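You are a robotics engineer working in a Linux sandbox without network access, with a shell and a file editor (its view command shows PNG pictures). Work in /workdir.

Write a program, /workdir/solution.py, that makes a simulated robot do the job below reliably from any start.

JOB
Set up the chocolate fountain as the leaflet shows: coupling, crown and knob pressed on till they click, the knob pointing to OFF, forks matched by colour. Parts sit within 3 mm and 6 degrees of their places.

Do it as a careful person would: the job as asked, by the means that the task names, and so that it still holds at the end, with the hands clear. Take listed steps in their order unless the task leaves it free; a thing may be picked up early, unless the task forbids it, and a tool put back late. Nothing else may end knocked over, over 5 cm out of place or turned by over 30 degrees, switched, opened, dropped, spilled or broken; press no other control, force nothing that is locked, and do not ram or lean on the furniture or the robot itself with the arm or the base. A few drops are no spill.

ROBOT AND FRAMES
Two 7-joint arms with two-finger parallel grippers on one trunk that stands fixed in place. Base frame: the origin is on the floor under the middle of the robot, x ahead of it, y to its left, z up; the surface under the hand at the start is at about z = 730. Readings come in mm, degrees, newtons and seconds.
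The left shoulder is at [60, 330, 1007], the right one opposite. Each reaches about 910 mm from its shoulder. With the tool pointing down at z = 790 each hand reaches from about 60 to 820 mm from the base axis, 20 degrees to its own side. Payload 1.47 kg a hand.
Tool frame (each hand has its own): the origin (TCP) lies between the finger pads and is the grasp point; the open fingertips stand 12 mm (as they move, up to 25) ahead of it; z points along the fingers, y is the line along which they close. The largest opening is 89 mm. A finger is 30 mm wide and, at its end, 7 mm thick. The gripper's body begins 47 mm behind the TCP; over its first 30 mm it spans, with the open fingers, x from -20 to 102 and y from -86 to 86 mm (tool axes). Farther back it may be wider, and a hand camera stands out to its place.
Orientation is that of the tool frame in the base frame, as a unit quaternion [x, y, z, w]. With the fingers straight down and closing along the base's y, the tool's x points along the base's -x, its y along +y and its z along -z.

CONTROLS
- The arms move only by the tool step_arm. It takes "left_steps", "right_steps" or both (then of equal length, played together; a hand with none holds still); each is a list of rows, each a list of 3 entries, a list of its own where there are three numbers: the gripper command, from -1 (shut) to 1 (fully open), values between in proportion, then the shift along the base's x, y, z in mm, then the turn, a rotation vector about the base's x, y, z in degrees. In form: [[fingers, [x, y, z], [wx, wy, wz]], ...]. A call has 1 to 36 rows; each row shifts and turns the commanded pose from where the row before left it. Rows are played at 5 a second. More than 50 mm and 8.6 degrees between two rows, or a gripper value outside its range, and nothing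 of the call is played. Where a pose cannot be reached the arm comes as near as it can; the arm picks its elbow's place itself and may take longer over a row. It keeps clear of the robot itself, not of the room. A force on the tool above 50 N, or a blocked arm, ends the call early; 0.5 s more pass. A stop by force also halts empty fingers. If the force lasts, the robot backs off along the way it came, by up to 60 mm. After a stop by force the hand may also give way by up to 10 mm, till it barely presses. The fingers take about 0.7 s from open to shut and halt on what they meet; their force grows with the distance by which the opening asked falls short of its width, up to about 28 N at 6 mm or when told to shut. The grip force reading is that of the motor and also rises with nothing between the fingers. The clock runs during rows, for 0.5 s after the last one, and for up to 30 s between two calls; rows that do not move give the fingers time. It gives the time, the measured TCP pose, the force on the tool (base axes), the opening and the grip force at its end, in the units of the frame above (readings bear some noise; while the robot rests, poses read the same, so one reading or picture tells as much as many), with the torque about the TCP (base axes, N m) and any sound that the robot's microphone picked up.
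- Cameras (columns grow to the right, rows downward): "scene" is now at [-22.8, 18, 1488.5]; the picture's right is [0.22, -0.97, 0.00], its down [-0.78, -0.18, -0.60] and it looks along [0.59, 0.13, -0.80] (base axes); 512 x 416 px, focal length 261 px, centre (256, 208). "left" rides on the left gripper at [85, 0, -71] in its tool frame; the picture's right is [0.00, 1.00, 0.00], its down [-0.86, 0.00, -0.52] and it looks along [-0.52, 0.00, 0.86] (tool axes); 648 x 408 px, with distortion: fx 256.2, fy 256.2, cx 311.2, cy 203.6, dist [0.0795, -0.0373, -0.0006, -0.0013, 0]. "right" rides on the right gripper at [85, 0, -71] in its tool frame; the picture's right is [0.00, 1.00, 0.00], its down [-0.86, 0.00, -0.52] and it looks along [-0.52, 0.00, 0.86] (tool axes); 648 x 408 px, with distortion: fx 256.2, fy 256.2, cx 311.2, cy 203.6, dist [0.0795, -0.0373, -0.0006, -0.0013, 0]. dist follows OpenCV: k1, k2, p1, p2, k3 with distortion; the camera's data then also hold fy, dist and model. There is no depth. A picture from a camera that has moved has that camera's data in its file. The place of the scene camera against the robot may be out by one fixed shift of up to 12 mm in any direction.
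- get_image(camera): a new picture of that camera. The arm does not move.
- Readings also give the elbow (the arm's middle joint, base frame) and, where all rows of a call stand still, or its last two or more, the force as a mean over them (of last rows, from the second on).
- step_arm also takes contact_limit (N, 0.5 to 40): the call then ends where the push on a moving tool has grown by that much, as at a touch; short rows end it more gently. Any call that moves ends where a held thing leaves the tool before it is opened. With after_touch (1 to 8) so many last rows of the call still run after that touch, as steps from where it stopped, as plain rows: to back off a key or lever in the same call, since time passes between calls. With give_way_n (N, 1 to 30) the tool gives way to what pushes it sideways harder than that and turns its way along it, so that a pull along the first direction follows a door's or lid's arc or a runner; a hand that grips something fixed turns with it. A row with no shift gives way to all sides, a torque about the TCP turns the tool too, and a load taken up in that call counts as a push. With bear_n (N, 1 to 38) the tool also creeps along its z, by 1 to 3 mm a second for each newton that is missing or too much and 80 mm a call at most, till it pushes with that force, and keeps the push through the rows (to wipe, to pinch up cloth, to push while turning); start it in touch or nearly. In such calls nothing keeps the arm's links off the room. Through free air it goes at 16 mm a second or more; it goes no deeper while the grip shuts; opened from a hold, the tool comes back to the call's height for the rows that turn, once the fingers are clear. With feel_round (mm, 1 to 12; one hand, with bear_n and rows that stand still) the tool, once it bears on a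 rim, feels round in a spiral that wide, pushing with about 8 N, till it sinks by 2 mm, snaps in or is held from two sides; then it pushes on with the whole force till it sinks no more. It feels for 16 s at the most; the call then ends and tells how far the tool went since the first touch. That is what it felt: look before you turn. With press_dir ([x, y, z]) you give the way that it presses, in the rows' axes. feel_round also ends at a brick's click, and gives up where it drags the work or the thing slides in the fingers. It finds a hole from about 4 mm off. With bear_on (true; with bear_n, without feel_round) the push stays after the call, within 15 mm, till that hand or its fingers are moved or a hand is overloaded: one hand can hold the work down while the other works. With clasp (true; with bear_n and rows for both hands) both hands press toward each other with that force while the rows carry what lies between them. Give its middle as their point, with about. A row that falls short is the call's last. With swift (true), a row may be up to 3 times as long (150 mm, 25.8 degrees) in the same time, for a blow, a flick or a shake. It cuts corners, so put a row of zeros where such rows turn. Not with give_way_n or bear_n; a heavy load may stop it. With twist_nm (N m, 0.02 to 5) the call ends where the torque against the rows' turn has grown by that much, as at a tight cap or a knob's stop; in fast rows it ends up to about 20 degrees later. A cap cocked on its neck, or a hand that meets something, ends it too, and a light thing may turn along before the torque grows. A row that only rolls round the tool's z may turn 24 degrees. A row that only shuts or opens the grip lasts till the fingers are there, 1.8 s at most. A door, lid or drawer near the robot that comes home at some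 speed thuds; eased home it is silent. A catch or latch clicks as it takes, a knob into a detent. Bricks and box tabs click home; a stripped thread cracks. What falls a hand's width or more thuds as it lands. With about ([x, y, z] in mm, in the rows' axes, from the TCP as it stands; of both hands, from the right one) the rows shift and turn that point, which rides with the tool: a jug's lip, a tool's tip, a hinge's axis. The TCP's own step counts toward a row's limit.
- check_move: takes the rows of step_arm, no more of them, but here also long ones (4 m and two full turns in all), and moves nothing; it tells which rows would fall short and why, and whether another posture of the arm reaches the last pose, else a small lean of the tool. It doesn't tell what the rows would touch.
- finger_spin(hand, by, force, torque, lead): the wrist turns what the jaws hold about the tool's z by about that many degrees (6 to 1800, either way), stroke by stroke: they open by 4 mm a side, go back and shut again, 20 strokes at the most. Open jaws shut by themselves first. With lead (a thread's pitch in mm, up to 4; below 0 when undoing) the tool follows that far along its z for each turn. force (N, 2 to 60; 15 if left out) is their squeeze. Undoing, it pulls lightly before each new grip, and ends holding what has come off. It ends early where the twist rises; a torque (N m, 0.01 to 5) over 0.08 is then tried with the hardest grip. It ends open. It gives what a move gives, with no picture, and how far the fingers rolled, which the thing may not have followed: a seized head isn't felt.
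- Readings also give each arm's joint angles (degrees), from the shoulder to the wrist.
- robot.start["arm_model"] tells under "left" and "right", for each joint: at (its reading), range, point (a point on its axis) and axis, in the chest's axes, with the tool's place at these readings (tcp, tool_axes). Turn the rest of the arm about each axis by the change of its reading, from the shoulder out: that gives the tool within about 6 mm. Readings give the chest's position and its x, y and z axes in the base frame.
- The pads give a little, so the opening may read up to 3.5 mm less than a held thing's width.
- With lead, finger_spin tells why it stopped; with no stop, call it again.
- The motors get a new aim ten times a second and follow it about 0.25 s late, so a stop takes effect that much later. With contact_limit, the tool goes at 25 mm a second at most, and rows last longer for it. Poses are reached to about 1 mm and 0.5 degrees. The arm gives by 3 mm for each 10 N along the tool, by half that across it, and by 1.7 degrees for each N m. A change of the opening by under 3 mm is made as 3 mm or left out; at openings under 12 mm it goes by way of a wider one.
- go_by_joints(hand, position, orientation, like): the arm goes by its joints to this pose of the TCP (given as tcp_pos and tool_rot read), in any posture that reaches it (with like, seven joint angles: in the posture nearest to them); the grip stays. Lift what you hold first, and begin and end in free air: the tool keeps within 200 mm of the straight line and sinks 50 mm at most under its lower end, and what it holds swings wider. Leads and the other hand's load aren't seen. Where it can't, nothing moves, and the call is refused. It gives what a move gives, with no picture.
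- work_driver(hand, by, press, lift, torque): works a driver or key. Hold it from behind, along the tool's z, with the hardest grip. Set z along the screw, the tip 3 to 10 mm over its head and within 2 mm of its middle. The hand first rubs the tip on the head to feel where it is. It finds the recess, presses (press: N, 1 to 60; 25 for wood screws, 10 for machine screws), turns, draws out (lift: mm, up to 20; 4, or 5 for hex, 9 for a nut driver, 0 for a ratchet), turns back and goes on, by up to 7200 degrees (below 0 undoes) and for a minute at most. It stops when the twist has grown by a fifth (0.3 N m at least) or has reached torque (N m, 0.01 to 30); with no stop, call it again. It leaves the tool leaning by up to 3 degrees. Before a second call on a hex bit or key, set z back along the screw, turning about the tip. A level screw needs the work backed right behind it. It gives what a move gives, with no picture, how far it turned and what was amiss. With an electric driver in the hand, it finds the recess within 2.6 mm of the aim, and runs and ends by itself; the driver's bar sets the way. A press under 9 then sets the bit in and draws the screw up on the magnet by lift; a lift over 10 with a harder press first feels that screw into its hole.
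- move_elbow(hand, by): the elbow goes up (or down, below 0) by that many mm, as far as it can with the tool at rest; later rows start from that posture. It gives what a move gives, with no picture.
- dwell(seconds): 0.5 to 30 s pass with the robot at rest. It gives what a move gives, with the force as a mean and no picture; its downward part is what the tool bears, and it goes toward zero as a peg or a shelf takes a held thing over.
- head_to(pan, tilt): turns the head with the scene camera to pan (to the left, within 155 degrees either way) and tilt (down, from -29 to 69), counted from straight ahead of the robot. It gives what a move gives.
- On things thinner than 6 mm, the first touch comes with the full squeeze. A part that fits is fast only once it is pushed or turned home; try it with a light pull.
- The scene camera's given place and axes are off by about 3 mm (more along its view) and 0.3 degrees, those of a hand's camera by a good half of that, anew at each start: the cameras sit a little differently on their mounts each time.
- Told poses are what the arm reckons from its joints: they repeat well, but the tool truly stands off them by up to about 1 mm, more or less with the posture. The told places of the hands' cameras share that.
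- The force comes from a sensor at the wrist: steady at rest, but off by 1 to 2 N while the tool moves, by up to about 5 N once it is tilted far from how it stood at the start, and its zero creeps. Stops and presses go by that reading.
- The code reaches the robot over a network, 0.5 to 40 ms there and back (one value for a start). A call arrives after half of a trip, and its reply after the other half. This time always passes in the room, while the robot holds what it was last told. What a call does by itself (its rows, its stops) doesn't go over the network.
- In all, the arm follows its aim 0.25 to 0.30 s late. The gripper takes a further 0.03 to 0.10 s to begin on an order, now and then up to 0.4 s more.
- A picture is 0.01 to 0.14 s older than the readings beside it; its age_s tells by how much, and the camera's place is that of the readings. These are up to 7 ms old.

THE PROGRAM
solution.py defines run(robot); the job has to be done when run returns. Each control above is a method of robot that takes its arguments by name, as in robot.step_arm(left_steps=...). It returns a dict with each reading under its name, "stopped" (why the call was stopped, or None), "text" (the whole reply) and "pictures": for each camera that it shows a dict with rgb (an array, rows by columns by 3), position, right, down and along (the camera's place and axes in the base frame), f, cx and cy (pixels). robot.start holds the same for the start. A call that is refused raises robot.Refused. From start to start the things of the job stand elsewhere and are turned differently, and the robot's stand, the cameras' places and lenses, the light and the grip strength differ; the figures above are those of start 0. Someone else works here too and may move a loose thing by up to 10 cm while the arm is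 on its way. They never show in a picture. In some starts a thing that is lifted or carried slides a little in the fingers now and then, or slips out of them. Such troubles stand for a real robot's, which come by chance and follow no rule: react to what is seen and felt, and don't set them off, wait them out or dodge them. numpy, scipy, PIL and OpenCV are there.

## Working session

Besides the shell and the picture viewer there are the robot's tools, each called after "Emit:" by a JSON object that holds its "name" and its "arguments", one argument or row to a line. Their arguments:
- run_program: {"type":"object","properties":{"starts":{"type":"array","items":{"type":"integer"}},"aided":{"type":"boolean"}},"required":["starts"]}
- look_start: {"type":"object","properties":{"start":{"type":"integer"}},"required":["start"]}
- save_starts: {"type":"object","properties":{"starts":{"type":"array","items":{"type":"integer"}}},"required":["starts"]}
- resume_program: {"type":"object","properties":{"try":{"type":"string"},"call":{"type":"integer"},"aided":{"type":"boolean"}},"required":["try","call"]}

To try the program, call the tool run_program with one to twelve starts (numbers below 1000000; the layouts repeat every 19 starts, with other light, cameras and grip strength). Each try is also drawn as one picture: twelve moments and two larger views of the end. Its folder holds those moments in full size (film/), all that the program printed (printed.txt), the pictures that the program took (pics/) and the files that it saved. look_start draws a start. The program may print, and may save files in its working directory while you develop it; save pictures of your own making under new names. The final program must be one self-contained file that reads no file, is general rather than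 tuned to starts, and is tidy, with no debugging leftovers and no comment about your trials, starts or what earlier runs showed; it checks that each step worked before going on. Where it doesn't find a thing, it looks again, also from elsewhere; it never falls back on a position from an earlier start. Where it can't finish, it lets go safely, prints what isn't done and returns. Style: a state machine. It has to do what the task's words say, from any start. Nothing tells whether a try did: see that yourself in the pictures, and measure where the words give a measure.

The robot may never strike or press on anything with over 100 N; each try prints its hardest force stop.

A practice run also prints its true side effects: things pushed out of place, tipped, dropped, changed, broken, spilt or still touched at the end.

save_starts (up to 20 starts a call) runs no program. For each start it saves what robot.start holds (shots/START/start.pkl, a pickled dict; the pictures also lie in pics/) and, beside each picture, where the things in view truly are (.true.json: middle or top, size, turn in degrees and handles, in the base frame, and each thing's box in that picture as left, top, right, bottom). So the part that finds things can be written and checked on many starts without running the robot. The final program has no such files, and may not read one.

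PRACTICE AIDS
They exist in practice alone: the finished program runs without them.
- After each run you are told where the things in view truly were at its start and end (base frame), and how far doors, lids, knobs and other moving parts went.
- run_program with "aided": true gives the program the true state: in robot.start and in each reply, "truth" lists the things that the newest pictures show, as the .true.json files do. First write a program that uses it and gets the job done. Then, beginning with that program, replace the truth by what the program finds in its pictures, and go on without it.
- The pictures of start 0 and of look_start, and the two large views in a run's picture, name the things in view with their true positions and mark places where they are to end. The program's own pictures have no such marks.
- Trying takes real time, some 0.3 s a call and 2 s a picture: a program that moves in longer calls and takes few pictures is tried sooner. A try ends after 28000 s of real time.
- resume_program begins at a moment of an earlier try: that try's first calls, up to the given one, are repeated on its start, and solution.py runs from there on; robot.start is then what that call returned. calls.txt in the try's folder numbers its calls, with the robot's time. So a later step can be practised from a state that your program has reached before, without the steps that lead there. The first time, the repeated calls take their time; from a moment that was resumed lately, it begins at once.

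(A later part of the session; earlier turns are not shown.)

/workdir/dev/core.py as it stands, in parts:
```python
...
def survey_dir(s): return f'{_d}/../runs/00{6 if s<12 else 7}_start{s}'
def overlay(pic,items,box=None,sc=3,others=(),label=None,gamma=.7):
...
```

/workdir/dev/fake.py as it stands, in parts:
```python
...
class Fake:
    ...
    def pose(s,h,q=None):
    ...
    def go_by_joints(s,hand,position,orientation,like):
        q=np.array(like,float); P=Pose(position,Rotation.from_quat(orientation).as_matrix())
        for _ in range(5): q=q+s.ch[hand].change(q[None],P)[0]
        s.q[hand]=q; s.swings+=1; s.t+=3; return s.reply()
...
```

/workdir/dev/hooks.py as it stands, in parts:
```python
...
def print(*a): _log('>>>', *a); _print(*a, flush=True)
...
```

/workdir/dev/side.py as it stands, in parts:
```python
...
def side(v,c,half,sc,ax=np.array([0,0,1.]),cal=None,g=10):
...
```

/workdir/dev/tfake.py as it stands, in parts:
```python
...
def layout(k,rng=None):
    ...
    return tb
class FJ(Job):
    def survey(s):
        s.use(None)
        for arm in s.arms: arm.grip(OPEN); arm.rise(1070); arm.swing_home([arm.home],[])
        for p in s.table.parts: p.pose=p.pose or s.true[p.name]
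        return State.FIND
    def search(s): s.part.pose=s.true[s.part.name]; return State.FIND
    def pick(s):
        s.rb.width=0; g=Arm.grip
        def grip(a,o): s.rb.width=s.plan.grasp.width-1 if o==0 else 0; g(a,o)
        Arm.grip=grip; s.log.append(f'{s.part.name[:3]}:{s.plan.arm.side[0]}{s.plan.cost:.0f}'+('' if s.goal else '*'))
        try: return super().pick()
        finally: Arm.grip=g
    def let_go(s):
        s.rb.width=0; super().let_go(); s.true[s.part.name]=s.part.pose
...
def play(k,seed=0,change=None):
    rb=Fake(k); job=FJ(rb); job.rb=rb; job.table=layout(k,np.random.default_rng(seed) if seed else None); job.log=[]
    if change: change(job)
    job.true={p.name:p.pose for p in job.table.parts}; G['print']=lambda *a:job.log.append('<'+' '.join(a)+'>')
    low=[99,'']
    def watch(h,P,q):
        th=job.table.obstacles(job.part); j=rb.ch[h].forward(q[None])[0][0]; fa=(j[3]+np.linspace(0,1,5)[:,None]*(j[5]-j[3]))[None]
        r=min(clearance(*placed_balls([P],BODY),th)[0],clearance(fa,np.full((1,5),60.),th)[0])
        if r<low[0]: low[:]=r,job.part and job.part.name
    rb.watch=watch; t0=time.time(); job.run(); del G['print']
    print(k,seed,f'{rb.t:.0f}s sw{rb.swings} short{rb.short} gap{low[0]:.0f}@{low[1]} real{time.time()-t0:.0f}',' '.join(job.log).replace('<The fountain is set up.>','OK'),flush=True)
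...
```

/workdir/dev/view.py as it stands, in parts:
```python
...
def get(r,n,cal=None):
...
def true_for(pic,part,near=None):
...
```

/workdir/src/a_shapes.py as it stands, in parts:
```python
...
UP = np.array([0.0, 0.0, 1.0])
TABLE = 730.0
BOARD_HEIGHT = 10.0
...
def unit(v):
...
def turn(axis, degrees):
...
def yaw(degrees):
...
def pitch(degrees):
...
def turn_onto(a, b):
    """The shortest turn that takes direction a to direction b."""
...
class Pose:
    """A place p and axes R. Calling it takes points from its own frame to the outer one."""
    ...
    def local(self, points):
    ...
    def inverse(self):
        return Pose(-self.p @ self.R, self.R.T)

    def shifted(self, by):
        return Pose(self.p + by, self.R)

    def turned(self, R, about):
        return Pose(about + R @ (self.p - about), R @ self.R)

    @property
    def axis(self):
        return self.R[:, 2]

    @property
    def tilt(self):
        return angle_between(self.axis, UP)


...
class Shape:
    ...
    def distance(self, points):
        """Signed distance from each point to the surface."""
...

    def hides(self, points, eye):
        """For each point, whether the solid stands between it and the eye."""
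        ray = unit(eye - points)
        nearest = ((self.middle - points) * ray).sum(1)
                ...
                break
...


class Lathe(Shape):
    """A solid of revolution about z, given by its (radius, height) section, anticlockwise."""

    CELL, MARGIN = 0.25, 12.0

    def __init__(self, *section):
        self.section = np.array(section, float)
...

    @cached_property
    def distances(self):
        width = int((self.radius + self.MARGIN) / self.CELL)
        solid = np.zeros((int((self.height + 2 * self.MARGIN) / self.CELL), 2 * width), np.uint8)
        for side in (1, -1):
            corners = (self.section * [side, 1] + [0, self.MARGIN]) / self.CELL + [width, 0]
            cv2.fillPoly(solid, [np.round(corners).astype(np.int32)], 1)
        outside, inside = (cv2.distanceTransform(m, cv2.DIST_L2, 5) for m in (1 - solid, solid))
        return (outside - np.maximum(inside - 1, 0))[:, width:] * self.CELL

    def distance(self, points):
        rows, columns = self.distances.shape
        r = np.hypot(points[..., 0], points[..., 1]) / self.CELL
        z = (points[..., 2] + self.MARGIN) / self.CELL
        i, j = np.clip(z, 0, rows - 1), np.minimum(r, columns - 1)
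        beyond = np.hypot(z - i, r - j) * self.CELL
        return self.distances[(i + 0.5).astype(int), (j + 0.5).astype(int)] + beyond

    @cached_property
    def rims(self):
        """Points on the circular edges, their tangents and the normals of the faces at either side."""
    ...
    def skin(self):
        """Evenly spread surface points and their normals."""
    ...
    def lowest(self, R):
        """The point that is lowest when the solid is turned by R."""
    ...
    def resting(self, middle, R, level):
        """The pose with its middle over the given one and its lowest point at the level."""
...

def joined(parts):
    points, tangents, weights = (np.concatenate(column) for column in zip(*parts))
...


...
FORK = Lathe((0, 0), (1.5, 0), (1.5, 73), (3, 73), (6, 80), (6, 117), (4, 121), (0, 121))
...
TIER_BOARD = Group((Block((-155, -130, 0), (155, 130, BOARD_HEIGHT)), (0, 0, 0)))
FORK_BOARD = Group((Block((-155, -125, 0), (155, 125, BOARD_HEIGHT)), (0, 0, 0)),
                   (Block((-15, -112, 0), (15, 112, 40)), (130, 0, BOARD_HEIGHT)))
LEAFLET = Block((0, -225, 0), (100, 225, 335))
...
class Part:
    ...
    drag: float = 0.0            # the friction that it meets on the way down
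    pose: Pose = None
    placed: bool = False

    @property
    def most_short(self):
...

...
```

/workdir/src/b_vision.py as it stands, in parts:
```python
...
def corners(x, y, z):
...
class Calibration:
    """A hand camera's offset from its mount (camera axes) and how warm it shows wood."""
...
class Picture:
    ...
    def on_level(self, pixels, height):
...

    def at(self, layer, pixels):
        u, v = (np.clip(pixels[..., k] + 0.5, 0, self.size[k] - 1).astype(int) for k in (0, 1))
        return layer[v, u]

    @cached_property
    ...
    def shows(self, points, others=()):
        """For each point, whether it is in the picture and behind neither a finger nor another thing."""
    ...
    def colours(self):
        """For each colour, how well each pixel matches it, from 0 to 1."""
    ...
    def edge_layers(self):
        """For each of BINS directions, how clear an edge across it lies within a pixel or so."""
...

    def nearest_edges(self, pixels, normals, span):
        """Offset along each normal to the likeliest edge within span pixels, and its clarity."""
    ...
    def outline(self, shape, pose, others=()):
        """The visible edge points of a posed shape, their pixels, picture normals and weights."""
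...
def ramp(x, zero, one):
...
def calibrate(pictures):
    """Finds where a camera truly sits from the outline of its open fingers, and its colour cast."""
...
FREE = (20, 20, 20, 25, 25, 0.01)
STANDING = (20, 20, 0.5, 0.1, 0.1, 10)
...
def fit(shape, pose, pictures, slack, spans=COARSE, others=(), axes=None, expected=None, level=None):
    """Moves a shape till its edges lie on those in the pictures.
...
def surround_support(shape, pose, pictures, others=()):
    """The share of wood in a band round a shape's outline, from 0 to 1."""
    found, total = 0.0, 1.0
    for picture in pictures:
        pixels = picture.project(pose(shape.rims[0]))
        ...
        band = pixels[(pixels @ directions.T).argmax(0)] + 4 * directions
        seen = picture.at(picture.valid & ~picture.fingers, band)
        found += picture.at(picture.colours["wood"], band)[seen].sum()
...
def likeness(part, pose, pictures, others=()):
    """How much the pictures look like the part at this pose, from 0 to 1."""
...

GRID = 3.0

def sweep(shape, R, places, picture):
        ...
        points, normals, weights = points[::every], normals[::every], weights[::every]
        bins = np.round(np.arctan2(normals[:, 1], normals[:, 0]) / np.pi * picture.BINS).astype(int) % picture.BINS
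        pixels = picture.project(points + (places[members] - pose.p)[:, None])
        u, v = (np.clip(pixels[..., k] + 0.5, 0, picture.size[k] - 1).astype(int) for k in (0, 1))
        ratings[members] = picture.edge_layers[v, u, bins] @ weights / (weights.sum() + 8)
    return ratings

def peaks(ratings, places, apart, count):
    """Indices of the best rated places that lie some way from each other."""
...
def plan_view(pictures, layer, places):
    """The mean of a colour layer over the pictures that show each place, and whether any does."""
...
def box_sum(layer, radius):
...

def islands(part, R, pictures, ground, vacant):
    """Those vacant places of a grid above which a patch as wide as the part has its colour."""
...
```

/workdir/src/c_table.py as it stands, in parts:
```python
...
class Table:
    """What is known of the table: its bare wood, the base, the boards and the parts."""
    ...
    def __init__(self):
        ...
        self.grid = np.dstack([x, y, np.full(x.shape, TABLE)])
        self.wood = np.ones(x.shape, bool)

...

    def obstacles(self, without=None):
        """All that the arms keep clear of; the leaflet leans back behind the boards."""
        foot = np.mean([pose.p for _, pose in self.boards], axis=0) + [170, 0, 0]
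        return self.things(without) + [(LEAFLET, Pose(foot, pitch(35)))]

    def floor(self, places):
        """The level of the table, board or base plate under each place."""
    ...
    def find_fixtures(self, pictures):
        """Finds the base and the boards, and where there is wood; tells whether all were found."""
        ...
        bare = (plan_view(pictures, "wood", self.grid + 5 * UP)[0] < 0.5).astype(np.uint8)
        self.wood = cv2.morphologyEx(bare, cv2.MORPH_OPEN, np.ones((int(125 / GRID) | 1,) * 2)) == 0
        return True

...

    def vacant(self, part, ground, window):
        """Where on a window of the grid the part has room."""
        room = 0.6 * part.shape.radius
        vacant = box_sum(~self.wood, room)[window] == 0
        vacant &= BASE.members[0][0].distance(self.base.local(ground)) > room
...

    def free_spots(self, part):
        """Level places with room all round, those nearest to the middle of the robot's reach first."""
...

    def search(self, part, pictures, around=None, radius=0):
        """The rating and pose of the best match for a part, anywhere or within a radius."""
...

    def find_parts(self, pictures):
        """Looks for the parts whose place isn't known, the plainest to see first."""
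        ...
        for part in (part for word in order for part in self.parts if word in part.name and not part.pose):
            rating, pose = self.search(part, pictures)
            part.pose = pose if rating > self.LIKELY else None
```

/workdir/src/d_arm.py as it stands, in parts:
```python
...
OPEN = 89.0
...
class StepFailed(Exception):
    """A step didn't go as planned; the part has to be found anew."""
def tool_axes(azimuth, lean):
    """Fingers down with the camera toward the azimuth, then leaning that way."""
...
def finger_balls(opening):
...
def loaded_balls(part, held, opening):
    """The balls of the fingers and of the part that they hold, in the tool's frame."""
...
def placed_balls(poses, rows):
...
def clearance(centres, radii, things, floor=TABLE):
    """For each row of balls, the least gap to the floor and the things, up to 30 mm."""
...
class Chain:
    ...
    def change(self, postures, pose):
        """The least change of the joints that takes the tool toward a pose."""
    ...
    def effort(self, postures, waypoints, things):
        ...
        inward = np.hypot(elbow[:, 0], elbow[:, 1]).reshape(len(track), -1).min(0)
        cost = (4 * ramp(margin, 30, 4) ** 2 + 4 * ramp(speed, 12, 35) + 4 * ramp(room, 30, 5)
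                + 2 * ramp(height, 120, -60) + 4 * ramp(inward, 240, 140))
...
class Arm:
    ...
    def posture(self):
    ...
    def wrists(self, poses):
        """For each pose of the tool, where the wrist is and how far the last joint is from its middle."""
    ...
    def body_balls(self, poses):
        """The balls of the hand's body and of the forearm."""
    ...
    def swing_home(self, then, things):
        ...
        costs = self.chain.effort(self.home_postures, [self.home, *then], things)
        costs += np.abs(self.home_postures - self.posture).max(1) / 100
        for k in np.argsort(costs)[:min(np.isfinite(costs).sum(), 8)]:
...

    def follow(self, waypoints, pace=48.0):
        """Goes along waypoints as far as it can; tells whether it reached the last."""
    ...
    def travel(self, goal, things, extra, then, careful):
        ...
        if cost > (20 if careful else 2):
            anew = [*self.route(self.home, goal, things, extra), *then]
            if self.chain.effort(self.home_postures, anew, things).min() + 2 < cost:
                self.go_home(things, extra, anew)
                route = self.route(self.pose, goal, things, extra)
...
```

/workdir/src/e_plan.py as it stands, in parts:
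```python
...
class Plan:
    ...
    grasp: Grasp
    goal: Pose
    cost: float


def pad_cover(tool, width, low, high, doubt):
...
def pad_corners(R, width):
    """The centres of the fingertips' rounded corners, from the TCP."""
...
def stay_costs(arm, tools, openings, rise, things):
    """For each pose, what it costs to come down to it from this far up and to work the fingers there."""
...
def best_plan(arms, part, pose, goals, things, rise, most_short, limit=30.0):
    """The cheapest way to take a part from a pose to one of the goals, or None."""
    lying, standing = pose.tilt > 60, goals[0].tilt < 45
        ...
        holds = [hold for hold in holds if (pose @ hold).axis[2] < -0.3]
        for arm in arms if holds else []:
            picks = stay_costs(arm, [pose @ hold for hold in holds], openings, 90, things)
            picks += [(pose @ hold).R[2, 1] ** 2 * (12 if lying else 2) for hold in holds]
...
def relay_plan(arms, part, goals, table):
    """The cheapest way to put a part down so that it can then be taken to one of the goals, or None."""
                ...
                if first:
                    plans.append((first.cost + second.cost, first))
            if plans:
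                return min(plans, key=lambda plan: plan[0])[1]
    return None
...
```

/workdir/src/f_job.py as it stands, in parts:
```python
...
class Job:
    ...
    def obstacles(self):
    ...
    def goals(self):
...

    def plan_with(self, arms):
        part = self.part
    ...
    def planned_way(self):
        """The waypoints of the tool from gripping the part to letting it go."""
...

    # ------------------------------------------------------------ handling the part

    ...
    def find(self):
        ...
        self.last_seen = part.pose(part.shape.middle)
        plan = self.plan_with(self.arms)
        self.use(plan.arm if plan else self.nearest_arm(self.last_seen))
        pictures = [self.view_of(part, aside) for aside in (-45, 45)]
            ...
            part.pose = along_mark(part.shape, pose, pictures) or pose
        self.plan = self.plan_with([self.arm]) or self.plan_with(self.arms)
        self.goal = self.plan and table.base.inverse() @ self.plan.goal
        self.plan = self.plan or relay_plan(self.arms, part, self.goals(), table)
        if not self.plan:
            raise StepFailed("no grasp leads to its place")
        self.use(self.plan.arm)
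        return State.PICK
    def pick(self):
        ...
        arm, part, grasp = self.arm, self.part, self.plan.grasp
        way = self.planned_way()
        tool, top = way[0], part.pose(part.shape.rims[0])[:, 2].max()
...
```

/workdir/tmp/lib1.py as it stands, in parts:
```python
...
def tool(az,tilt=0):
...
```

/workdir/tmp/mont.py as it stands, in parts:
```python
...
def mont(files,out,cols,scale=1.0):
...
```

```bash
cd /workdir; python3 - <<'EOF'
s=open('src/d_arm.py').read()
s=s.replace("4 * ramp(speed, 12, 35)","10 * ramp(speed, 12, 35)")
s=s.replace("costs += np.abs(self.home_postures - self.posture).max(1) / 100","costs += np.abs(self.home_postures - self.posture).max(1) / 150")
s=s.replace('''    def follow(self, waypoints''','''    def from_home(self, waypoints, things, extra):
        """The way from home along these waypoints, and what it costs in the best posture."""
        way = [*self.route(self.home, waypoints[0], things, extra), *waypoints[1:]]
        return way, self.chain.effort(self.home_postures, way, things).min()

    def follow(self, waypoints''')
s=s.replace('''            anew = [*self.route(self.home, goal, things, extra), *then]
            if self.chain.effort(self.home_postures, anew, things).min() + 2 < cost:
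''','''            anew, least = self.from_home([goal, *then], things, extra)
            if least + 2 < cost:
''')
open('src/d_arm.py','w').write(s)

s=open('src/e_plan.py').read()
s=s.replace('''    """The cheapest way to take a part from a pose to one of the goals, or None."""''','''    """The cheapest way to take a part from a pose to one of the goals, or None; the first arm is preferred."""''')
s=s.replace("        for arm in arms if holds else []:\n            picks = stay_costs(arm,","        for rank, arm in enumerate(arms if holds else []):\n            picks = rank + stay_costs(arm,")
open('src/e_plan.py','w').write(s)

s=open('src/f_job.py').read()
old=s[s.index('    def plan_with(self, arms):'):s.index('    # ------------------------------------------------------------ handling the part')]
new='''    def way_of(self, plan):
        """The waypoints of the tool from gripping the part to letting it go."""
        part, grasp = self.part, plan.grasp
        start, end = part.pose @ grasp.tool, plan.goal @ grasp.tool
        hover = end.shifted(UP * (self.LIFT if plan.relay else part.travel + 20))
        load = loaded_balls(part, grasp.tool.inverse(), grasp.width)
        route = plan.arm.route(start.shifted(UP * self.LIFT), hover, self.table.obstacles(part), load)
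        return [start, *route, end.shifted(UP * grasp.short)]

    def choose_plan(self, relay):
        """The cheapest of a few plans, with what the joints make of its whole way counted in; or None."""
        part, things, rated = self.part, self.table.obstacles(self.part), []
        arms = sorted(self.arms, key=lambda arm: arm is not self.arm)
        while len(rated) < 4:
            plan = best_plan(arms, part, part.pose, self.goals(), things, part.travel + 40, part.most_short)
            plan = plan or relay and relay_plan(arms, part, self.goals(), self.table)
            if not plan:
                break
            way = self.way_of(plan)
            effort = plan.arm.from_home([way[1], *way], things, finger_balls(OPEN))[1]
            rated.append((plan.cost + effort, plan))
            if effort < 4:
                break
            plan.arm.shunned += [way[0], way[-1]]
        return min(rated, key=lambda rating: rating[0], default=(0, None))[1]

'''
s=s.replace(old,new)
s=s.replace("        plan = self.plan_with(self.arms)\n","        plan = self.choose_plan(relay=False)\n")
s=s.replace('''        self.plan = self.plan_with([self.arm]) or self.plan_with(self.arms)
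        self.goal = self.plan and table.base.inverse() @ self.plan.goal
        self.plan = self.plan or relay_plan(self.arms, part, self.goals(), table)
        if not self.plan:
            raise StepFailed("no grasp leads to its place")
''','''        self.plan = self.choose_plan(relay=True)
        if not self.plan:
            raise StepFailed("no grasp leads to its place")
        self.goal = None if self.plan.relay else table.base.inverse() @ self.plan.goal
''')
s=s.replace("way = self.planned_way()","way = self.way_of(self.plan)")
open('src/f_job.py','w').write(s)
s=open('src/e_plan.py').read()
s=s.replace('''    goal: Pose
    cost: float
''','''    goal: Pose
    cost: float
    relay: bool = False          # whether the goal is only a place to take the part anew from
''')
s=s.replace('''                    plans.append((first.cost + second.cost, first))
            if plans:
                return min(plans, key=lambda plan: plan[0])[1]''','''                    plans.append(Plan(first.arm, first.grasp, first.goal, first.cost + second.cost, relay=True))
            if plans:
                return min(plans, key=lambda plan: plan.cost)''')
open('src/e_plan.py','w').write(s)
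s=open('dev/fake.py').read()
s=s.replace("q=np.array(like,float); P","q=np.array(like,float)+np.random.default_rng(s.swings).normal(0,.7,7); P")
open('dev/fake.py','w').write(s)
s=open('dev/tfake.py').read()
s=s.replace('''    if change: change(job)
''','''    if change: change(job)
    elif seed: shuffle(job.table,np.random.default_rng(seed+100*k))
''').replace('''class FJ(Job):''','''def shuffle(tb,rng):
    for p in tb.parts:
        if p.shape is FORK or p.name in('auger',) or 3<p.pose.tilt<60: continue
        for _ in range(20):
            c=p.pose(p.shape.middle)+yaw(rng.uniform(0,360))[0]*rng.uniform(30,100); rs=p.shape.reach if p.pose.tilt>60 else p.shape.radius
            fl=tb.floor(c+corners([-rs,rs],[-rs,rs],[0])); i,j=((c[:2]-tb.AREA[0])/GRID).astype(int)
            if np.ptp(fl) or fl[0]>745 or not tb.wood[i-8,j]: continue
            P=p.shape.resting(c,yaw(rng.uniform(0,360))@p.pose.R,fl[0]); pts=P(p.shape.rims[0])+UP*2
            if min(s.distance(q.local(pts)).min() for s,q in tb.obstacles(p) if s not in(TIER_BOARD,FORK_BOARD))>12 and c[0]<tb.boards[0][1].p[0]+110-rs or c[1]<tb.boards[1][1].p[1]-150 and p.name=='tower': p.pose=P; break
class FJ(Job):''')
s=s.replace("s.log.append(f'{s.part.name[:3]}:{s.plan.arm.side[0]}{s.plan.cost:.0f}'+('' if s.goal else '*'))","s.log+=[f'{s.part.name[:3]}:{s.plan.arm.side[0]}{s.plan.cost:.0f}'+('' if s.goal else '*')]*int(s.plan.cost>7)")
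open('dev/tfake.py','w').write(s)
EOF
cd dev; cat > runfake.sh <<'EOF'
#!/bin/bash
# runfake.sh seed : all 19 layouts on two processes
cd /workdir/dev; export OMP_NUM_THREADS=1
timeout 560 python3 tfake.py $(for k in 0 1 2 3 4 5 6 7 8 9; do echo $k:$1; done) > ../tmp/f1.txt 2>&1 &
timeout 560 python3 tfake.py $(for k in 10 11 12 13 14 15 16 17 18; do echo $k:$1; done) > ../tmp/f2.txt 2>&1; wait; cat ../tmp/f1.txt ../tmp/f2.txt | cut -c1-330
EOF
chmod +x runfake.sh; ./runfake.sh 0; ./runfake.sh 1
```

```text
0 0 635s sw19 short1 gap18@large tier real16 cou:r9 OK
1 0 610s sw15 short2 gap10@coupling real18 cou:l10 OK
2 0 601s sw16 short1 gap10@coupling real15 cou:l9 OK
3 0 634s sw17 short0 gap18@middle tier real16 cou:l10 OK
4 0 654s sw14 short0 gap11@coupling real30 cou:r26* cou:r12 OK
5 0 595s sw13 short1 gap-1@coupling real15 cou:r10 OK
6 0 575s sw12 short0 gap10@coupling real15 cou:l9 OK
7 0 627s sw15 short1 gap18@large tier real19 cou:l21 OK
8 0 654s sw21 short2 gap14@raspberries real18 cou:r14 OK
9 0 433s sw13 short2 gap18@large tier real30 cou:l9 <raspberries: no grasp leads to its place> <raspberries: no grasp leads to its place> <raspberries: no grasp leads to its place> <raspberries: no grasp leads to its place> <raspberries: no grasp leads to its place> <raspberries: no grasp leads to its place> <raspberries: no gra
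10 0 631s sw18 short1 gap12@coupling real17 cou:l13 OK
11 0 651s sw20 short6 gap18@large tier real15 cou:r10 OK
12 0 582s sw8 short0 gap17@tower real17 cou:l12 OK
13 0 623s sw16 short0 gap18@large tier real16 cou:r10 OK
14 0 644s sw17 short3 gap18@large tier real24 cou:r9 tow:r12* OK
15 0 628s sw19 short1 gap10@coupling real19 cou:l9 OK
16 0 701s sw19 short3 gap11@coupling real38 cou:l26* cou:r12 mar:r9 OK
17 0 666s sw18 short0 gap11@coupling real21 cou:r21* cou:r16 OK
18 0 649s sw16 short2 gap17@raspberries real29 cou:r14 mar:l7 OK
0 1 608s sw14 short1 gap15@knob real16 cou:r10 OK
1 1 630s sw16 short3 gap18@middle tier real18 cou:r9 <red fork: the left arm can't take it all the way> OK
2 1 643s sw19 short1 gap18@large tier real16 cou:r10 OK
3 1 623s sw15 short1 gap10@coupling real18 cou:l9 OK
4 1 678s sw20 short2 gap18@large tier real24 cou:r9 OK
5 1 611s sw15 short2 gap18@large tier real16 cou:r10 OK
6 1 584s sw12 short0 gap18@large tier real16 cou:l10 OK
7 1 617s sw17 short2 gap18@large tier real18 cou:l8 OK
8 1 619s sw17 short3 gap14@raspberries real18 cou:l13 OK
9 1 433s sw12 short0 gap18@large tier real30 cou:l11 <raspberries: no grasp leads to its place> <raspberries: no grasp leads to its place> <raspberries: no grasp leads to its place> <raspberries: no grasp leads to its place> <raspberries: no grasp leads to its place> <raspberries: no grasp leads to its place> <raspberries: no gr
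10 1 611s sw17 short0 gap10@coupling real18 cou:l9 OK
11 1 604s sw13 short2 gap18@large tier real16 cou:r10 OK
12 1 634s sw21 short0 gap10@coupling real16 cou:l9 tow:r9 OK
13 1 591s sw11 short1 gap11@coupling real14 cou:r12 OK
14 1 601s sw13 short0 gap16@tower real18 cou:l9 tow:r8 OK
15 1 636s sw19 short0 gap10@coupling real20 cou:l9 OK
16 1 657s sw22 short3 gap10@coupling real23 cou:l10 mar:r9 OK
17 1 640s sw14 short2 gap10@coupling real26 cou:l21* cou:l12 OK
18 1 668s sw19 short4 gap10@coupling real25 cou:l10 OK
```

```bash
cd /workdir/dev; python3 -c "
import json
for t in json.load(open('../shots/9/pics/000_scene.true.json'))['things']: print(t['name'],t['centre'],t['tilt'])
" | cut -c1-220; ls ../runs/*start9; python3 - <<'EOF'
from core import *
ps=[load(f) for f in sorted(glob.glob(survey_dir(9)+'/sv*left.pkl'))]
mont([overlay(p,[],(0,0,648,408),1) for p in ps],'../tmp/a.png',2,1)
EOF
```

```text
fountain base [634.0, 168.0, 766.0] 0
fountain basin [612.0, 440.0, 759.0] 0
fountain auger [600.0, -240.0, 796.0] 0
fountain tower [636.0, -327.0, 793.0] 0
large tier [685.0, -90.0, 753.0] 0
middle tier [552.0, -80.0, 753.0] 0
small tier [431.0, -271.0, 749.0] 9
cup of raspberries [794.0, 549.0, 751.0] 0
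cup of marshmallows [423.0, 451.0, 757.0] 15
fondue fork [729.0, 442.0, 801.0] 3
fondue fork [729.0, 554.0, 801.0] 3
fondue fork [729.0, 386.0, 801.0] 3
fondue fork [729.0, 498.0, 801.0] 3
drive coupling [422.0, 23.0, 740.0] 90
fountain crown [588.0, -165.0, 749.0] 0
control knob [461.0, -97.0, 749.0] 0
calls.txt
film
film.png
pics
printed.txt
solution.py
sv0left.pkl
sv0right.pkl
sv1left.pkl
sv1right.pkl
sv2left.pkl
sv2right.pkl
sv3left.pkl
sv3right.pkl
```

View /workdir/tmp/a.png

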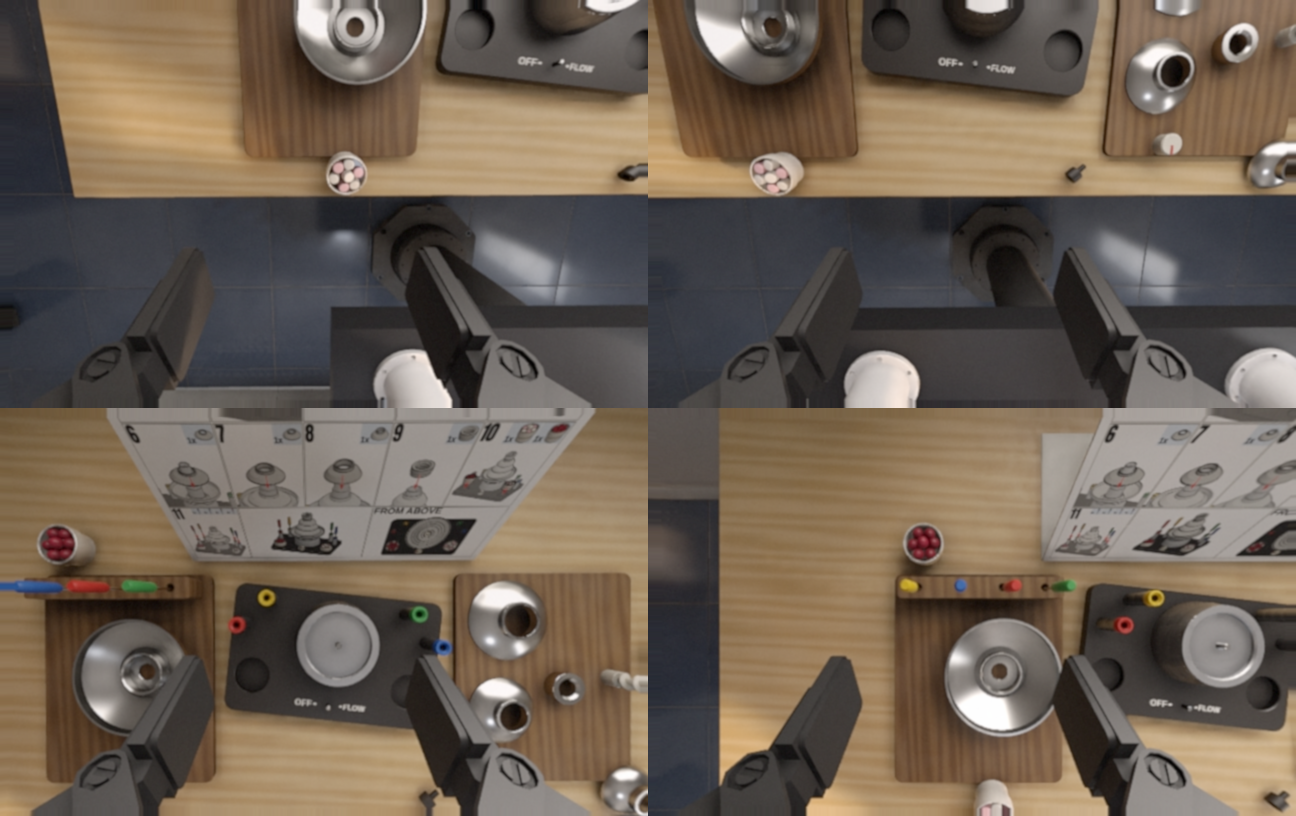

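```bash
cd /workdir/dev; cat > t1.py <<'EOF'
from tfake import *
rb=Fake(9); job=FJ(rb); tb=job.table=layout(9); part=tb.parts[9]; tb.parts[2].pose=None; arm=job.arms[0]; th=tb.obstacles(part); print(part.pose.p)
res=[]
for lean in np.arange(-20,56,2.5):
  for az in range(-180,180,5):
   for roll in (-14,-7,0,7,14):
    R=tool_axes(az,lean)@turn([1,0,0],roll); ends=pad_corners(R,55)
    low=ends[ends[:,2].argmin()] if abs(lean)>12 else ends.mean(0)
    tool=Pose(part.pose(UP*(22+4))-low-(R@[0,0,1])*[1,1,0]*-3,R)
    w,r=arm.wrists([tool]); spare=arm.LONGEST-np.linalg.norm(w[0]-arm.shoulder)
    if spare<0 or abs(r[0])>160: continue
    near=clearance(*placed_balls([tool],np.vstack([finger_balls(55),finger_balls(65)])),th)[0]; far=clearance(*arm.body_balls([tool]),th)[0]
    res.append((min(near,far,spare),lean,az,roll,spare,near,far))
res.sort(reverse=True); print(np.array(res[:15]).round(1)); print(np.array([r for r in res if r[3]==0][:10]).round(1))
EOF
OMP_NUM_THREADS=1 timeout 550 python3 t1.py
```

```text
[794. 549. 730.]
[[   4.8  -12.5  150.    -7.    11.     6.5    4.8]
 [   4.4   -5.   170.   -14.     4.4   13.5    4.5]
 [   3.9   -7.5  155.    -7.     4.2    7.9    3.9]
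 [   3.9   -7.5  160.    -7.     3.9   14.2    4.1]
 [   3.7  -15.   165.     0.     5.1   19.6    3.7]
 [   3.6  -17.5 -180.     7.    10.5   18.3    3.6]
 [   3.3   -7.5  165.    -7.     3.3   16.7    4.1]
 [   3.   -17.5  170.     0.    16.4   21.9    3. ]
 [   2.9  -15.   155.    -7.    19.3   10.3    2.9]
 [   2.9  -20.   175.     0.    27.7   21.9    2.9]
 [   2.6  -10.   155.    -7.    12.1    5.2    2.6]
 [   2.5  -20.  -145.   -14.     4.8   11.     2.5]
 [   2.4  -15.   150.    -7.    17.9    3.7    2.4]
 [   2.4  -15.   160.     0.     2.4   13.7    4.4]
 [   2.3   -7.5  170.    -7.     2.3   16.7    5.7]]
[[  3.7 -15.  165.    0.    5.1  19.6   3.7]
 [  3.  -17.5 170.    0.   16.4  21.9   3. ]
 [  2.9 -20.  175.    0.   27.7  21.9   2.9]
 [  2.4 -15.  160.    0.    2.4  13.7   4.4]
 [  2.2 -17.5 165.    0.   13.6  16.4   2.2]
 [  2.  -17.5 175.    0.   18.7  21.9   2. ]
 [  1.8  12.5  30.    0.    1.8  21.9   2.4]
 [  1.1 -15.  170.    0.    7.5  21.9   1.1]
 [  1.  -20.  170.    0.   25.   19.3   1. ]
 [  0.9  12.5  25.    0.    2.5  21.9   0.9]]
```

```bash
cd /workdir; cp -r src tmp/src_v2; python3 - <<'EOF'
s=open('src/a_shapes.py').read()
s=s.replace('''    @cached_property
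    def lying_tilts(self):''','''    @cached_property
    def looks(self):
        """How it looks from 0, 5, ... 180 degrees off its axis toward x, counted from its middle.

        For each such eye: points on the visible edges, points a little along from them, and points that face it.
        """
        looks = []
        for polar in range(0, 181, 5):
            eye = self.middle + 280 * pitch(polar)[:, 2]
            (points, tangents, weights), (skin, normals) = self.edges(eye), self.skin
            facing = np.maximum((normals * unit(eye - skin)).sum(1), 0) ** 4
            rim = drawn(weights * ~self.hides(points, eye), self.EDGE_POINTS)
            face = drawn(facing * ~self.hides(skin, eye), self.FACE_POINTS)
            looks.append(np.vstack([points[rim], points[rim] + tangents[rim], skin[face]]) - self.middle)
        return np.array(looks, np.float32)

    @cached_property
    def lying_tilts(self):''')
s=s.replace("    CELL, MARGIN = 0.25, 12.0\n","    CELL, MARGIN = 0.25, 12.0\n    EDGE_POINTS, FACE_POINTS = 40, 12\n")
s=s.replace('''def joined(parts):''','''def drawn(weights, count):
    """So many indices, spread evenly by weight."""
    return np.searchsorted(np.cumsum(weights), (np.arange(count) + 0.5) / count * weights.sum())


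def joined(parts):''')
s=s.replace('''    def hides(self, points, eye):
        """For each point, whether''','''    def tops(self, pose, places):
        """The level of the posed solid's top over each place; far below where there is none."""
        points = places * [1, 1, 0] + UP * (pose(self.middle)[2] + self.reach)
        for _ in range(30):
            points[:, 2] -= np.maximum(self.distance(pose.local(points)), 0)
        return points[:, 2]

    def hides(self, points, eye):
        """For each point, whether''')
s=s.replace('''    pose: Pose = None
    placed: bool = False
''','''    pose: Pose = None
    placed: bool = False
    ghosts: list = field(default_factory=list)      # places where a close look didn't show it
''')
open('src/a_shapes.py','w').write(s)

s=open('src/b_vision.py').read()
s=s.replace('''    def nearest_edges(self, pixels''','''    def bins(self, directions):
        """The edge layer that belongs to each normal."""
        return np.round(np.arctan2(directions[..., 1], directions[..., 0]) / np.pi * self.BINS).astype(int) % self.BINS

    def new_edges(self, others):
        """The edge layers without the edges of the fingers and of known things."""
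        known = np.zeros(self.edge_layers.shape, np.uint8)
        for shape, pose in others:
            _, pixels, normals, _ = self.outline(shape, pose)
            for near in (-1, 0, 1):
                known[(*self.cells(pixels), (self.bins(normals) + near) % self.BINS)] = 1
        return self.edge_layers * (1 - cv2.dilate(known, np.ones((5, 5)))) * (self.valid & ~self.fingers)[..., None]

    def nearest_edges(self, pixels''')
s=s.replace('''    def at(self, layer, pixels):
        u, v = (np.clip(pixels[..., k] + 0.5, 0, self.size[k] - 1).astype(int) for k in (0, 1))
        return layer[v, u]
''','''    def cells(self, pixels):
        return tuple(np.clip(pixels[..., k] + 0.5, 0, int(self.size[k]) - 1).astype(int) for k in (1, 0))

    def at(self, layer, pixels):
        return layer[self.cells(pixels)]
''')
s=s.replace('''        bins = np.round(np.arctan2(normals[:, 1], normals[:, 0]) / np.pi * picture.BINS).astype(int) % picture.BINS
''','')
s=s.replace('''        u, v = (np.clip(pixels[..., k] + 0.5, 0, picture.size[k] - 1).astype(int) for k in (0, 1))
        ratings[members] = picture.edge_layers[v, u, bins] @ weights / (weights.sum() + 8)
''','''        found = picture.edge_layers[(*picture.cells(pixels), picture.bins(normals))]
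        ratings[members] = found @ weights / (weights.sum() + 8)
''')
s=s.replace("GRID = 3.0","GRID = 4.0")
s=s.replace('''    """The share of wood in a band round a shape's outline, from 0 to 1."""
    found, total = 0.0, 1.0
''','''    """The share of wood in a band round a shape's outline, where no known thing covers the table."""
    found, total = 6.0, 8.0
''').replace("seen = picture.at(picture.valid & ~picture.fingers, band)","seen = picture.shows(picture.on_level(band, TABLE + BOARD_HEIGHT + 2), others)")
s=s[:s.index('def islands(')]+'''def resting_poses(shape, tops, cells):
    """The ways in which a shape can rest over these cells of a map of levels: rows of cell, level and axis."""
    points = shape.rims[0][::max(len(shape.rims[0]) // 70, 1)] - shape.middle
    margin = int(shape.reach / GRID) + 2
    tops = np.pad(tops, margin, mode="edge").astype(np.float32)
    steps = np.array([tops.shape[1], 1])
    tilts = sorted({*range(0, 181, 15), *np.round(shape.lying_tilts)})
    rows = []
    for azimuth in range(0, 360, 15):
        turns, levels = [yaw(azimuth) @ pitch(tilt) for tilt in tilts], []
        for R in turns:
            under = np.vstack([points, shape.lowest(R) - shape.middle]) @ R.T
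            reached = ((cells + margin) @ steps)[:, None] + np.round(under[:, :2] / GRID).astype(int) @ steps
            levels.append((tops.ravel()[reached] - under[:, 2].astype(np.float32)).max(1))
        levels = np.pad(levels, ((1, 1), (0, 0)), mode="reflect")
        steady = levels[1:-1] <= np.minimum(levels[:-2], levels[2:]) + 0.02 * shape.reach + 0.5
        steady[[0, -1]] = azimuth == 0
        rows += [np.c_[cells[where], level[where], np.tile(R[:, 2], (where.sum(), 1))]
                 for R, level, where in zip(turns, levels[1:-1], steady)]
    return np.vstack(rows)


class Finder:
    """Rates many rough poses of a part at once, each given as a row of its middle and its axis."""

    def __init__(self, part, pictures, others):
        self.part, self.pictures = part, pictures
        self.edges = [picture.new_edges(others) for picture in pictures]

    def rate(self, poses, blur):
        """For each pose, by how much the pictures show its edges more than by chance, and its colour."""
        shape, count = self.part.shape, Lathe.EDGE_POINTS
        found, coloured, views = np.zeros((3, len(poses)))
        for picture, edges in zip(self.pictures, self.edges):
            seen = np.flatnonzero(picture.shows(poses[:, :3]))
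            if not len(seen):
                continue
            pixels_wide = blur * picture.focal[0] / np.median(np.linalg.norm(poses[seen, :3] - picture.eye, axis=1))
            telling = cv2.GaussianBlur(edges, (0, 0), pixels_wide) - cv2.blur(edges, (int(4 * pixels_wide + 11) | 1,) * 2)
            for batch in np.array_split(seen, len(seen) // 2000 + 1):
                middles, axes = poses[batch, :3], poses[batch, 3:]
                toward = unit(picture.eye - middles)
                across = unit(np.cross(axes, toward))
                polar = np.degrees(np.arccos(np.clip((axes * toward).sum(1), -1, 1)))
                frames = (np.stack([np.cross(across, axes), across, axes], 1) @ picture.camera.R).astype(np.float32)
                q = shape.looks[np.round(polar / 5).astype(int)] @ frames + picture.camera.local(middles)[:, None].astype(np.float32)
                pixels = q[..., :2] / q[..., 2:] * picture.focal.astype(np.float32) + picture.centre.astype(np.float32)
                rim, along, face = np.split(pixels, [count, 2 * count], axis=1)
                bins = (picture.bins(along - rim) + picture.BINS // 2) % picture.BINS
                found[batch] += telling[(*picture.cells(rim), bins)].mean(1)
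                coloured[batch] += picture.at(picture.colours[self.part.colour], face).mean(1)
            views[seen] += 1
        return found / (views + 0.5) * np.sqrt(coloured / np.maximum(views, 1))

    def best(self, poses, count):
        """The likeliest few poses that come of these rough ones when they are shaken about."""
        shape, shake = self.part.shape, np.random.default_rng(0)
        lever = np.repeat([1, shape.reach / 2], 3)
        ratings = self.rate(poses, 1.2 + shape.reach / 40)
        top = np.argsort(-ratings)[:4000]
        poses = poses[top][peaks(ratings[top], poses[top] * lever, 6 + shape.reach / 8, 100)]
        for spread in (1.0, 0.6, 0.35) if len(poses) else []:
            tries = poses[:, None] + spread * shake.normal(size=(len(poses), 80, 6)) * [2, 2, 2, 0.08, 0.08, 0.08]
            tries[:, 0], tries[..., 3:] = poses, unit(tries[..., 3:])
            tries[:, 0] = poses
            ratings = self.rate(tries.reshape(-1, 6), spread * (0.8 + shape.reach / 80)).reshape(len(poses), -1)
            poses, ratings = tries[range(len(poses)), ratings.argmax(1)], ratings.max(1)
        guesses = []
        for k in peaks(ratings, poses * lever, 8 + shape.reach / 4, count) if len(poses) else []:
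            R = turn_onto(UP, poses[k, 3:])
            guesses.append(Pose(poses[k, :3] - R @ shape.middle, R))
        return guesses


def settle(part, guess, pictures, others, levels):
    """The best rated pose near a guess; one that stands flat or rests on one of the levels is preferred."""
    shape, middle = part.shape, guess(part.shape.middle)
    fits = [(1.0, fit(shape, guess, pictures, FREE, others=others))]
    flat = turn_onto(guess.axis, UP * np.sign(guess.axis[2])) @ guess.R
    for level in levels:
        resting, standing = shape.resting(middle, guess.R, level), shape.resting(middle, flat, level)
        if abs(resting(shape.middle) - middle)[2] < 8:
            fits.append((1.06, fit(shape, resting, pictures, FREE, others=others, level=level)))
        if abs(standing(shape.middle) - middle)[2] < 12 and abs(guess.axis[2]) > 0.9:
            fits.append((1.12, fit(shape, standing, pictures, STANDING, others=others)))
    return max(((bonus / 1.06 * likeness(part, pose, pictures, others), pose) for bonus, pose in fits), key=lambda match: match[0])
'''
s=s.replace("            tries[:, 0], tries[..., 3:] = poses, unit(tries[..., 3:])\n","            tries[..., 3:] = unit(tries[..., 3:])\n")
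open('src/b_vision.py','w').write(s)

s=open('src/c_table.py').read()
s=s.replace('''        self.wood = cv2.morphologyEx(bare, cv2.MORPH_OPEN, np.ones((int(125 / GRID) | 1,) * 2)) == 0
''','''        self.top = cv2.morphologyEx(bare, cv2.MORPH_OPEN, np.ones((int(125 / GRID) | 1,) * 2)) == 0
        self.top |= box_sum(self.floor(self.grid) > TABLE, 30) > 0
        self.top &= (np.abs(self.grid - self.leaflet.p - [150, 0, 0])[..., :2] > [150, 225]).any(-1)
''')
s=s.replace("self.wood = np.ones(x.shape, bool)","self.top = np.ones(x.shape, bool)").replace("~self.wood","~self.top")
s=s.replace('''    def obstacles(self, without=None):
        """All that the arms keep clear of; the leaflet leans back behind the boards."""
        foot = np.mean([pose.p for _, pose in self.boards], axis=0) + [170, 0, 0]
        return self.things(without) + [(LEAFLET, Pose(foot, pitch(35)))]
''','''    @property
    def leaflet(self):
        """The pose of the leaflet, which leans back behind the boards."""
        return Pose(np.mean([pose.p for _, pose in self.boards], axis=0) + [170, 0, 0], pitch(35))

    def obstacles(self, without=None):
        return self.things(without) + [(LEAFLET, self.leaflet)]
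''')
old=s[s.index('    def vacant(self'):s.index('    def free_spots')]
s=s.replace(old,'''    def tops(self, without):
        """The level of the highest thing over each place of the grid; a fork stands in its rack, not on it."""
        tops = self.floor(self.grid)
        for shape, pose in self.things(without):
            if shape not in (FORK_BOARD, TIER_BOARD, FORK):
                near = np.linalg.norm((self.grid - pose(shape.middle))[..., :2], axis=-1) < shape.reach
                tops[near] = np.maximum(tops[near], shape.tops(pose, self.grid[near]))
        return tops

''')
old=s[s.index('    def search(self'):s.index('    def find_parts')]
s=s.replace(old,'''    def search(self, part, pictures, where):
        """The rating and pose of the best match for a part that rests over the marked places of the grid."""
        shape, tops = part.shape, self.tops(part)
        coloured = np.zeros(tops.shape, bool)
        for rise in (min(shape.radius, shape.height / 2), shape.height - 3):
            colour, seen = plan_view(pictures, part.colour, self.grid * [1, 1, 0] + (tops + rise)[..., None] * UP)
            coloured |= box_sum(colour, 0.7 * shape.radius) > 0.25 * box_sum(seen, 0.7 * shape.radius)
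        poses = resting_poses(shape, tops, np.argwhere(where & coloured & self.top))
        poses[:, :2] = poses[:, :2] * GRID + self.AREA[0]
        guesses = Finder(part, pictures, self.things(part)).best(poses, 5)
        return max((self.match(part, guess, pictures) for guess in guesses), key=lambda match: match[0], default=(0, None))

    def around(self, place, radius):
        return np.linalg.norm((self.grid - place)[..., :2], axis=-1) < radius

    def match(self, part, guess, pictures):
        """The rating and pose of the part as it best fits the pictures near a guess."""
        middle = guess(part.shape.middle)
        others = [(shape, pose) for shape, pose in self.things(part)
                  if np.linalg.norm(pose(shape.middle) - middle) < shape.reach + 150 and shape is not TIER_BOARD]
        pictures = [picture for picture in pictures if picture.shows(guess(part.shape.skin[0][::20])).mean() > 0.4]
        pictures = sorted(pictures, key=lambda picture: np.linalg.norm(picture.eye - middle))[:3]
        levels = np.unique(self.floor(middle + corners(*[[-1, 0, 1]] * 2, [0]) * part.shape.radius))
        rating, pose = settle(part, guess, pictures, others, levels)
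        return rating * (0.5 + 0.5 * surround_support(part.shape, pose, pictures, others)), pose

''')
s=s.replace("rating, pose = self.search(part, pictures)","rating, pose = self.search(part, pictures, self.floor(self.grid) <= TABLE + BOARD_HEIGHT)")
open('src/c_table.py','w').write(s)
EOF
cd dev; cat > tsurvey.py <<'EOF'
# replays the first survey of saved runs and compares with the truth
from view import *
def survey_pics(r):
    raw=[get(r,n,Calibration()) for n in range(1,13)]; cals=[calibrate(raw[:6]),calibrate(raw[6:])]
    return [get(r,n,cals[n>6]) for n in range(1,13)]
def all_truth(ps):
    T={}
    for p in ps:
        for t in p.truth or []: T[(t['name'],tuple(t['centre']))]=t
    return list(T.values())
if __name__=='__main__':
  for r in sys.argv[1:]:
    ps=survey_pics(r); T=all_truth(ps); tb=Table(); t0=time.time(); ok=tb.find_fixtures(ps); out=f'{r} fix {ok} {time.time()-t0:.0f}s'
    S=Table.search; R={}
    def search(self,part,*a):
        t1=time.time(); m=S(self,part,*a); R[part.name]=(m[0],time.time()-t1); return m
    Table.search=search; tb.find_parts(ps); Table.search=S
    class X: truth=T
    for p in tb.parts:
        c=p.pose and p.pose(p.shape.middle); t=true_for(X,p,c)
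        e=np.linalg.norm(c-t['centre']) if p.pose and t else 999; dt=abs(p.pose.tilt-t['tilt']) if p.pose and t else 0
        out+=f" {p.name[:3]}{R[p.name][0]*100:.0f}"+(f"[ERR {e:.0f} t{dt:.0f}]" if e>6 or dt>10 else '')+(f"({R[p.name][1]:.0f}s)" if R[p.name][1]>12 else '')
    print(out,f'{time.time()-t0:.0f}s',flush=True)
EOF
export OMP_NUM_THREADS=1; (timeout 560 python3 tsurvey.py 13_12 13_3 > ../tmp/f1.txt 2>&1 &) ; timeout 560 python3 tsurvey.py 13_6 13_14; sleep 5; cat ../tmp/f1.txt
```

```text
13_6 fix True 15s kno73(28s) cou55(13s) bas70(25s) aug61(18s) tow16[ERR 812 t13](44s) lar66(15s) mid58(25s) sma47(35s) cro65(29s) ras77(22s) mar65(21s) gre50 blu49 yel55 red57 297s
13_14 fix True 14s kno78(15s) cou61(12s) bas69(18s) aug74(13s) tow17[ERR 564 t34](38s) lar67(12s) mid70(20s) sma58(28s) cro69(22s) ras77(17s) mar77(17s) gre53 blu53 yel54 red57 233s
13_12 fix True 15s kno73[ERR 4 t133](15s) cou55(14s) bas65(23s) aug64[ERR 11 t179](14s) tow21[ERR 698 t5](41s) lar67(13s) mid69(22s) sma58(29s) cro67(22s) ras67(18s) mar67(18s) gre39 blu45 yel49 red53 250s
```

```bash
cd /workdir/dev; cat > t1.py <<'EOF'
from tsurvey import *
for r,n in (('13_6',59),('13_14',13),('13_3',13)):
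    ps=survey_pics(r); tb=get(r,13).table; tb.find_fixtures(ps); part=tb.parts[4]; true=get(r,n).table.parts[4].pose; part.pose=None; sh=part.shape
    mid=true(sh.middle); cell=np.round((mid[:2]-tb.AREA[0])/GRID).astype(int); print(r,mid,true.axis,tb.top[tuple(cell)])
    F=Finder(part,ps,tb.things(part)); tops=tb.tops(part)
    coloured=np.zeros(tops.shape,bool)
    for rise in (min(sh.radius, sh.height / 2), sh.height - 3):
        colour, seen = plan_view(ps, part.colour, tb.grid * [1, 1, 0] + (tops + rise)[..., None] * UP)
        coloured |= box_sum(colour, 0.7 * sh.radius) > 0.25 * box_sum(seen, 0.7 * sh.radius)
    where=coloured&tb.top&(tb.floor(tb.grid)<=740); print('coloured',coloured[tuple(cell)],where.sum())
    t0=time.time(); poses=resting_poses(sh,tops,np.argwhere(where)); poses[:,:2]=poses[:,:2]*GRID+tb.AREA[0]; print(len(poses),time.time()-t0)
    t0=time.time(); ra=F.rate(poses,1.2+sh.reach/40); print(time.time()-t0)
    d=np.linalg.norm((poses-np.r_[mid,true.axis])*[1,1,1,30,30,30],axis=1); k=np.argsort(d)[:4]; print(np.c_[poses[k],d[k],ra[k]*100]); print('rank',(ra>ra[k].max()).sum())
    k=np.argsort(-ra)[:5]; print(np.c_[poses[k],ra[k]*100])
    print([F.rate(np.r_[mid,true.axis][None],b)*100 for b in (2.9,1.6,1,.56)])
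    cv2.imwrite(f'../tmp/w{r}.png',np.dstack([where*255,tb.top*128,np.clip((tops-730)*3,0,255)]).astype(np.uint8)[::-1,::-1])
mont([cv2.imread(f'../tmp/w{r}.png') for r in ('13_6','13_14','13_3')],'../tmp/a.png',3,1)
EOF
OMP_NUM_THREADS=1 timeout 550 python3 t1.py
```

```text
13_6 [ 747.94 -345.89  792.35] [0. 0. 1.] True
coloured True 27661
1585508 3.898254871368408
40.0229549407959
[[ 746.   -346.    792.5     0.      0.      1.      1.95    1.64]
 [ 750.   -346.    792.5     0.      0.      1.      2.07    2.53]
 [ 746.   -342.    792.5     0.      0.      1.      4.35    0.92]
 [ 750.   -342.    792.5     0.      0.      1.      4.4     1.14]]
rank 512
[[ 378.   -646.    755.     -1.      0.      0.      7.25]
 [ 382.   -646.    753.34   -0.99    0.     -0.1     7.24]
 [ 378.   -646.    753.34   -0.99    0.     -0.1     7.03]
 [ 354.    370.    783.9    -0.     -0.97    0.26    6.13]
 [ 354.    366.    781.92   -0.     -0.97    0.26    5.75]]
[array([2.02]), array([1.8]), array([1.49]), array([1.63])]
13_14 [ 821.13 -321.09  753.38] [ 0.43 -0.9  -0.11] True
coloured True 23867
1393534 3.0296149253845215
32.79527568817139
[[ 822.   -322.    753.34    0.5    -0.86   -0.1     2.53    3.91]
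 [ 822.   -318.    753.34    0.5    -0.86   -0.1     3.89    2.76]
 [ 818.   -322.    753.34    0.5    -0.86   -0.1     3.94    3.75]
 [ 822.   -322.    755.      0.5    -0.87    0.      4.46    3.39]]
rank 17
[[ 510.   -734.    755.      0.26   -0.97    0.      5.57]
 [ 510.   -730.    755.      0.26   -0.97    0.      5.25]
 [ 770.    186.    827.14    0.87    0.      0.5     4.83]
 [ 766.    234.    830.44    0.87    0.      0.5     4.77]
 [ 514.   -734.    753.34    0.26   -0.96   -0.1     4.74]]
[array([5.74]), array([6.4]), array([6.77]), array([6.82])]
13_3 [ 369.36 -366.48  792.22] [ 0. -0.  1.] True
coloured True 28211
1623849 3.9429266452789307
38.93106555938721
[[ 370.   -366.    792.5     0.      0.      1.      0.84   18.07]
 [ 366.   -366.    792.5     0.      0.      1.      3.41   12.07]
 [ 370.   -370.    792.5     0.      0.      1.      3.59   11.32]
 [ 370.   -362.    792.5     0.      0.      1.      4.53   10.11]]
rank 0
[[ 370.   -366.    792.5     0.      0.      1.     18.07]
 [ 366.   -366.    792.5     0.      0.      1.     12.07]
 [ 370.   -370.    792.5     0.      0.      1.     11.32]
 [ 370.   -362.    792.5     0.      0.      1.     10.11]
 [ 366.   -370.    792.5     0.      0.      1.      8.04]]
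[array([17.44]), array([18.76]), array([18.13]), array([18.24])]
```

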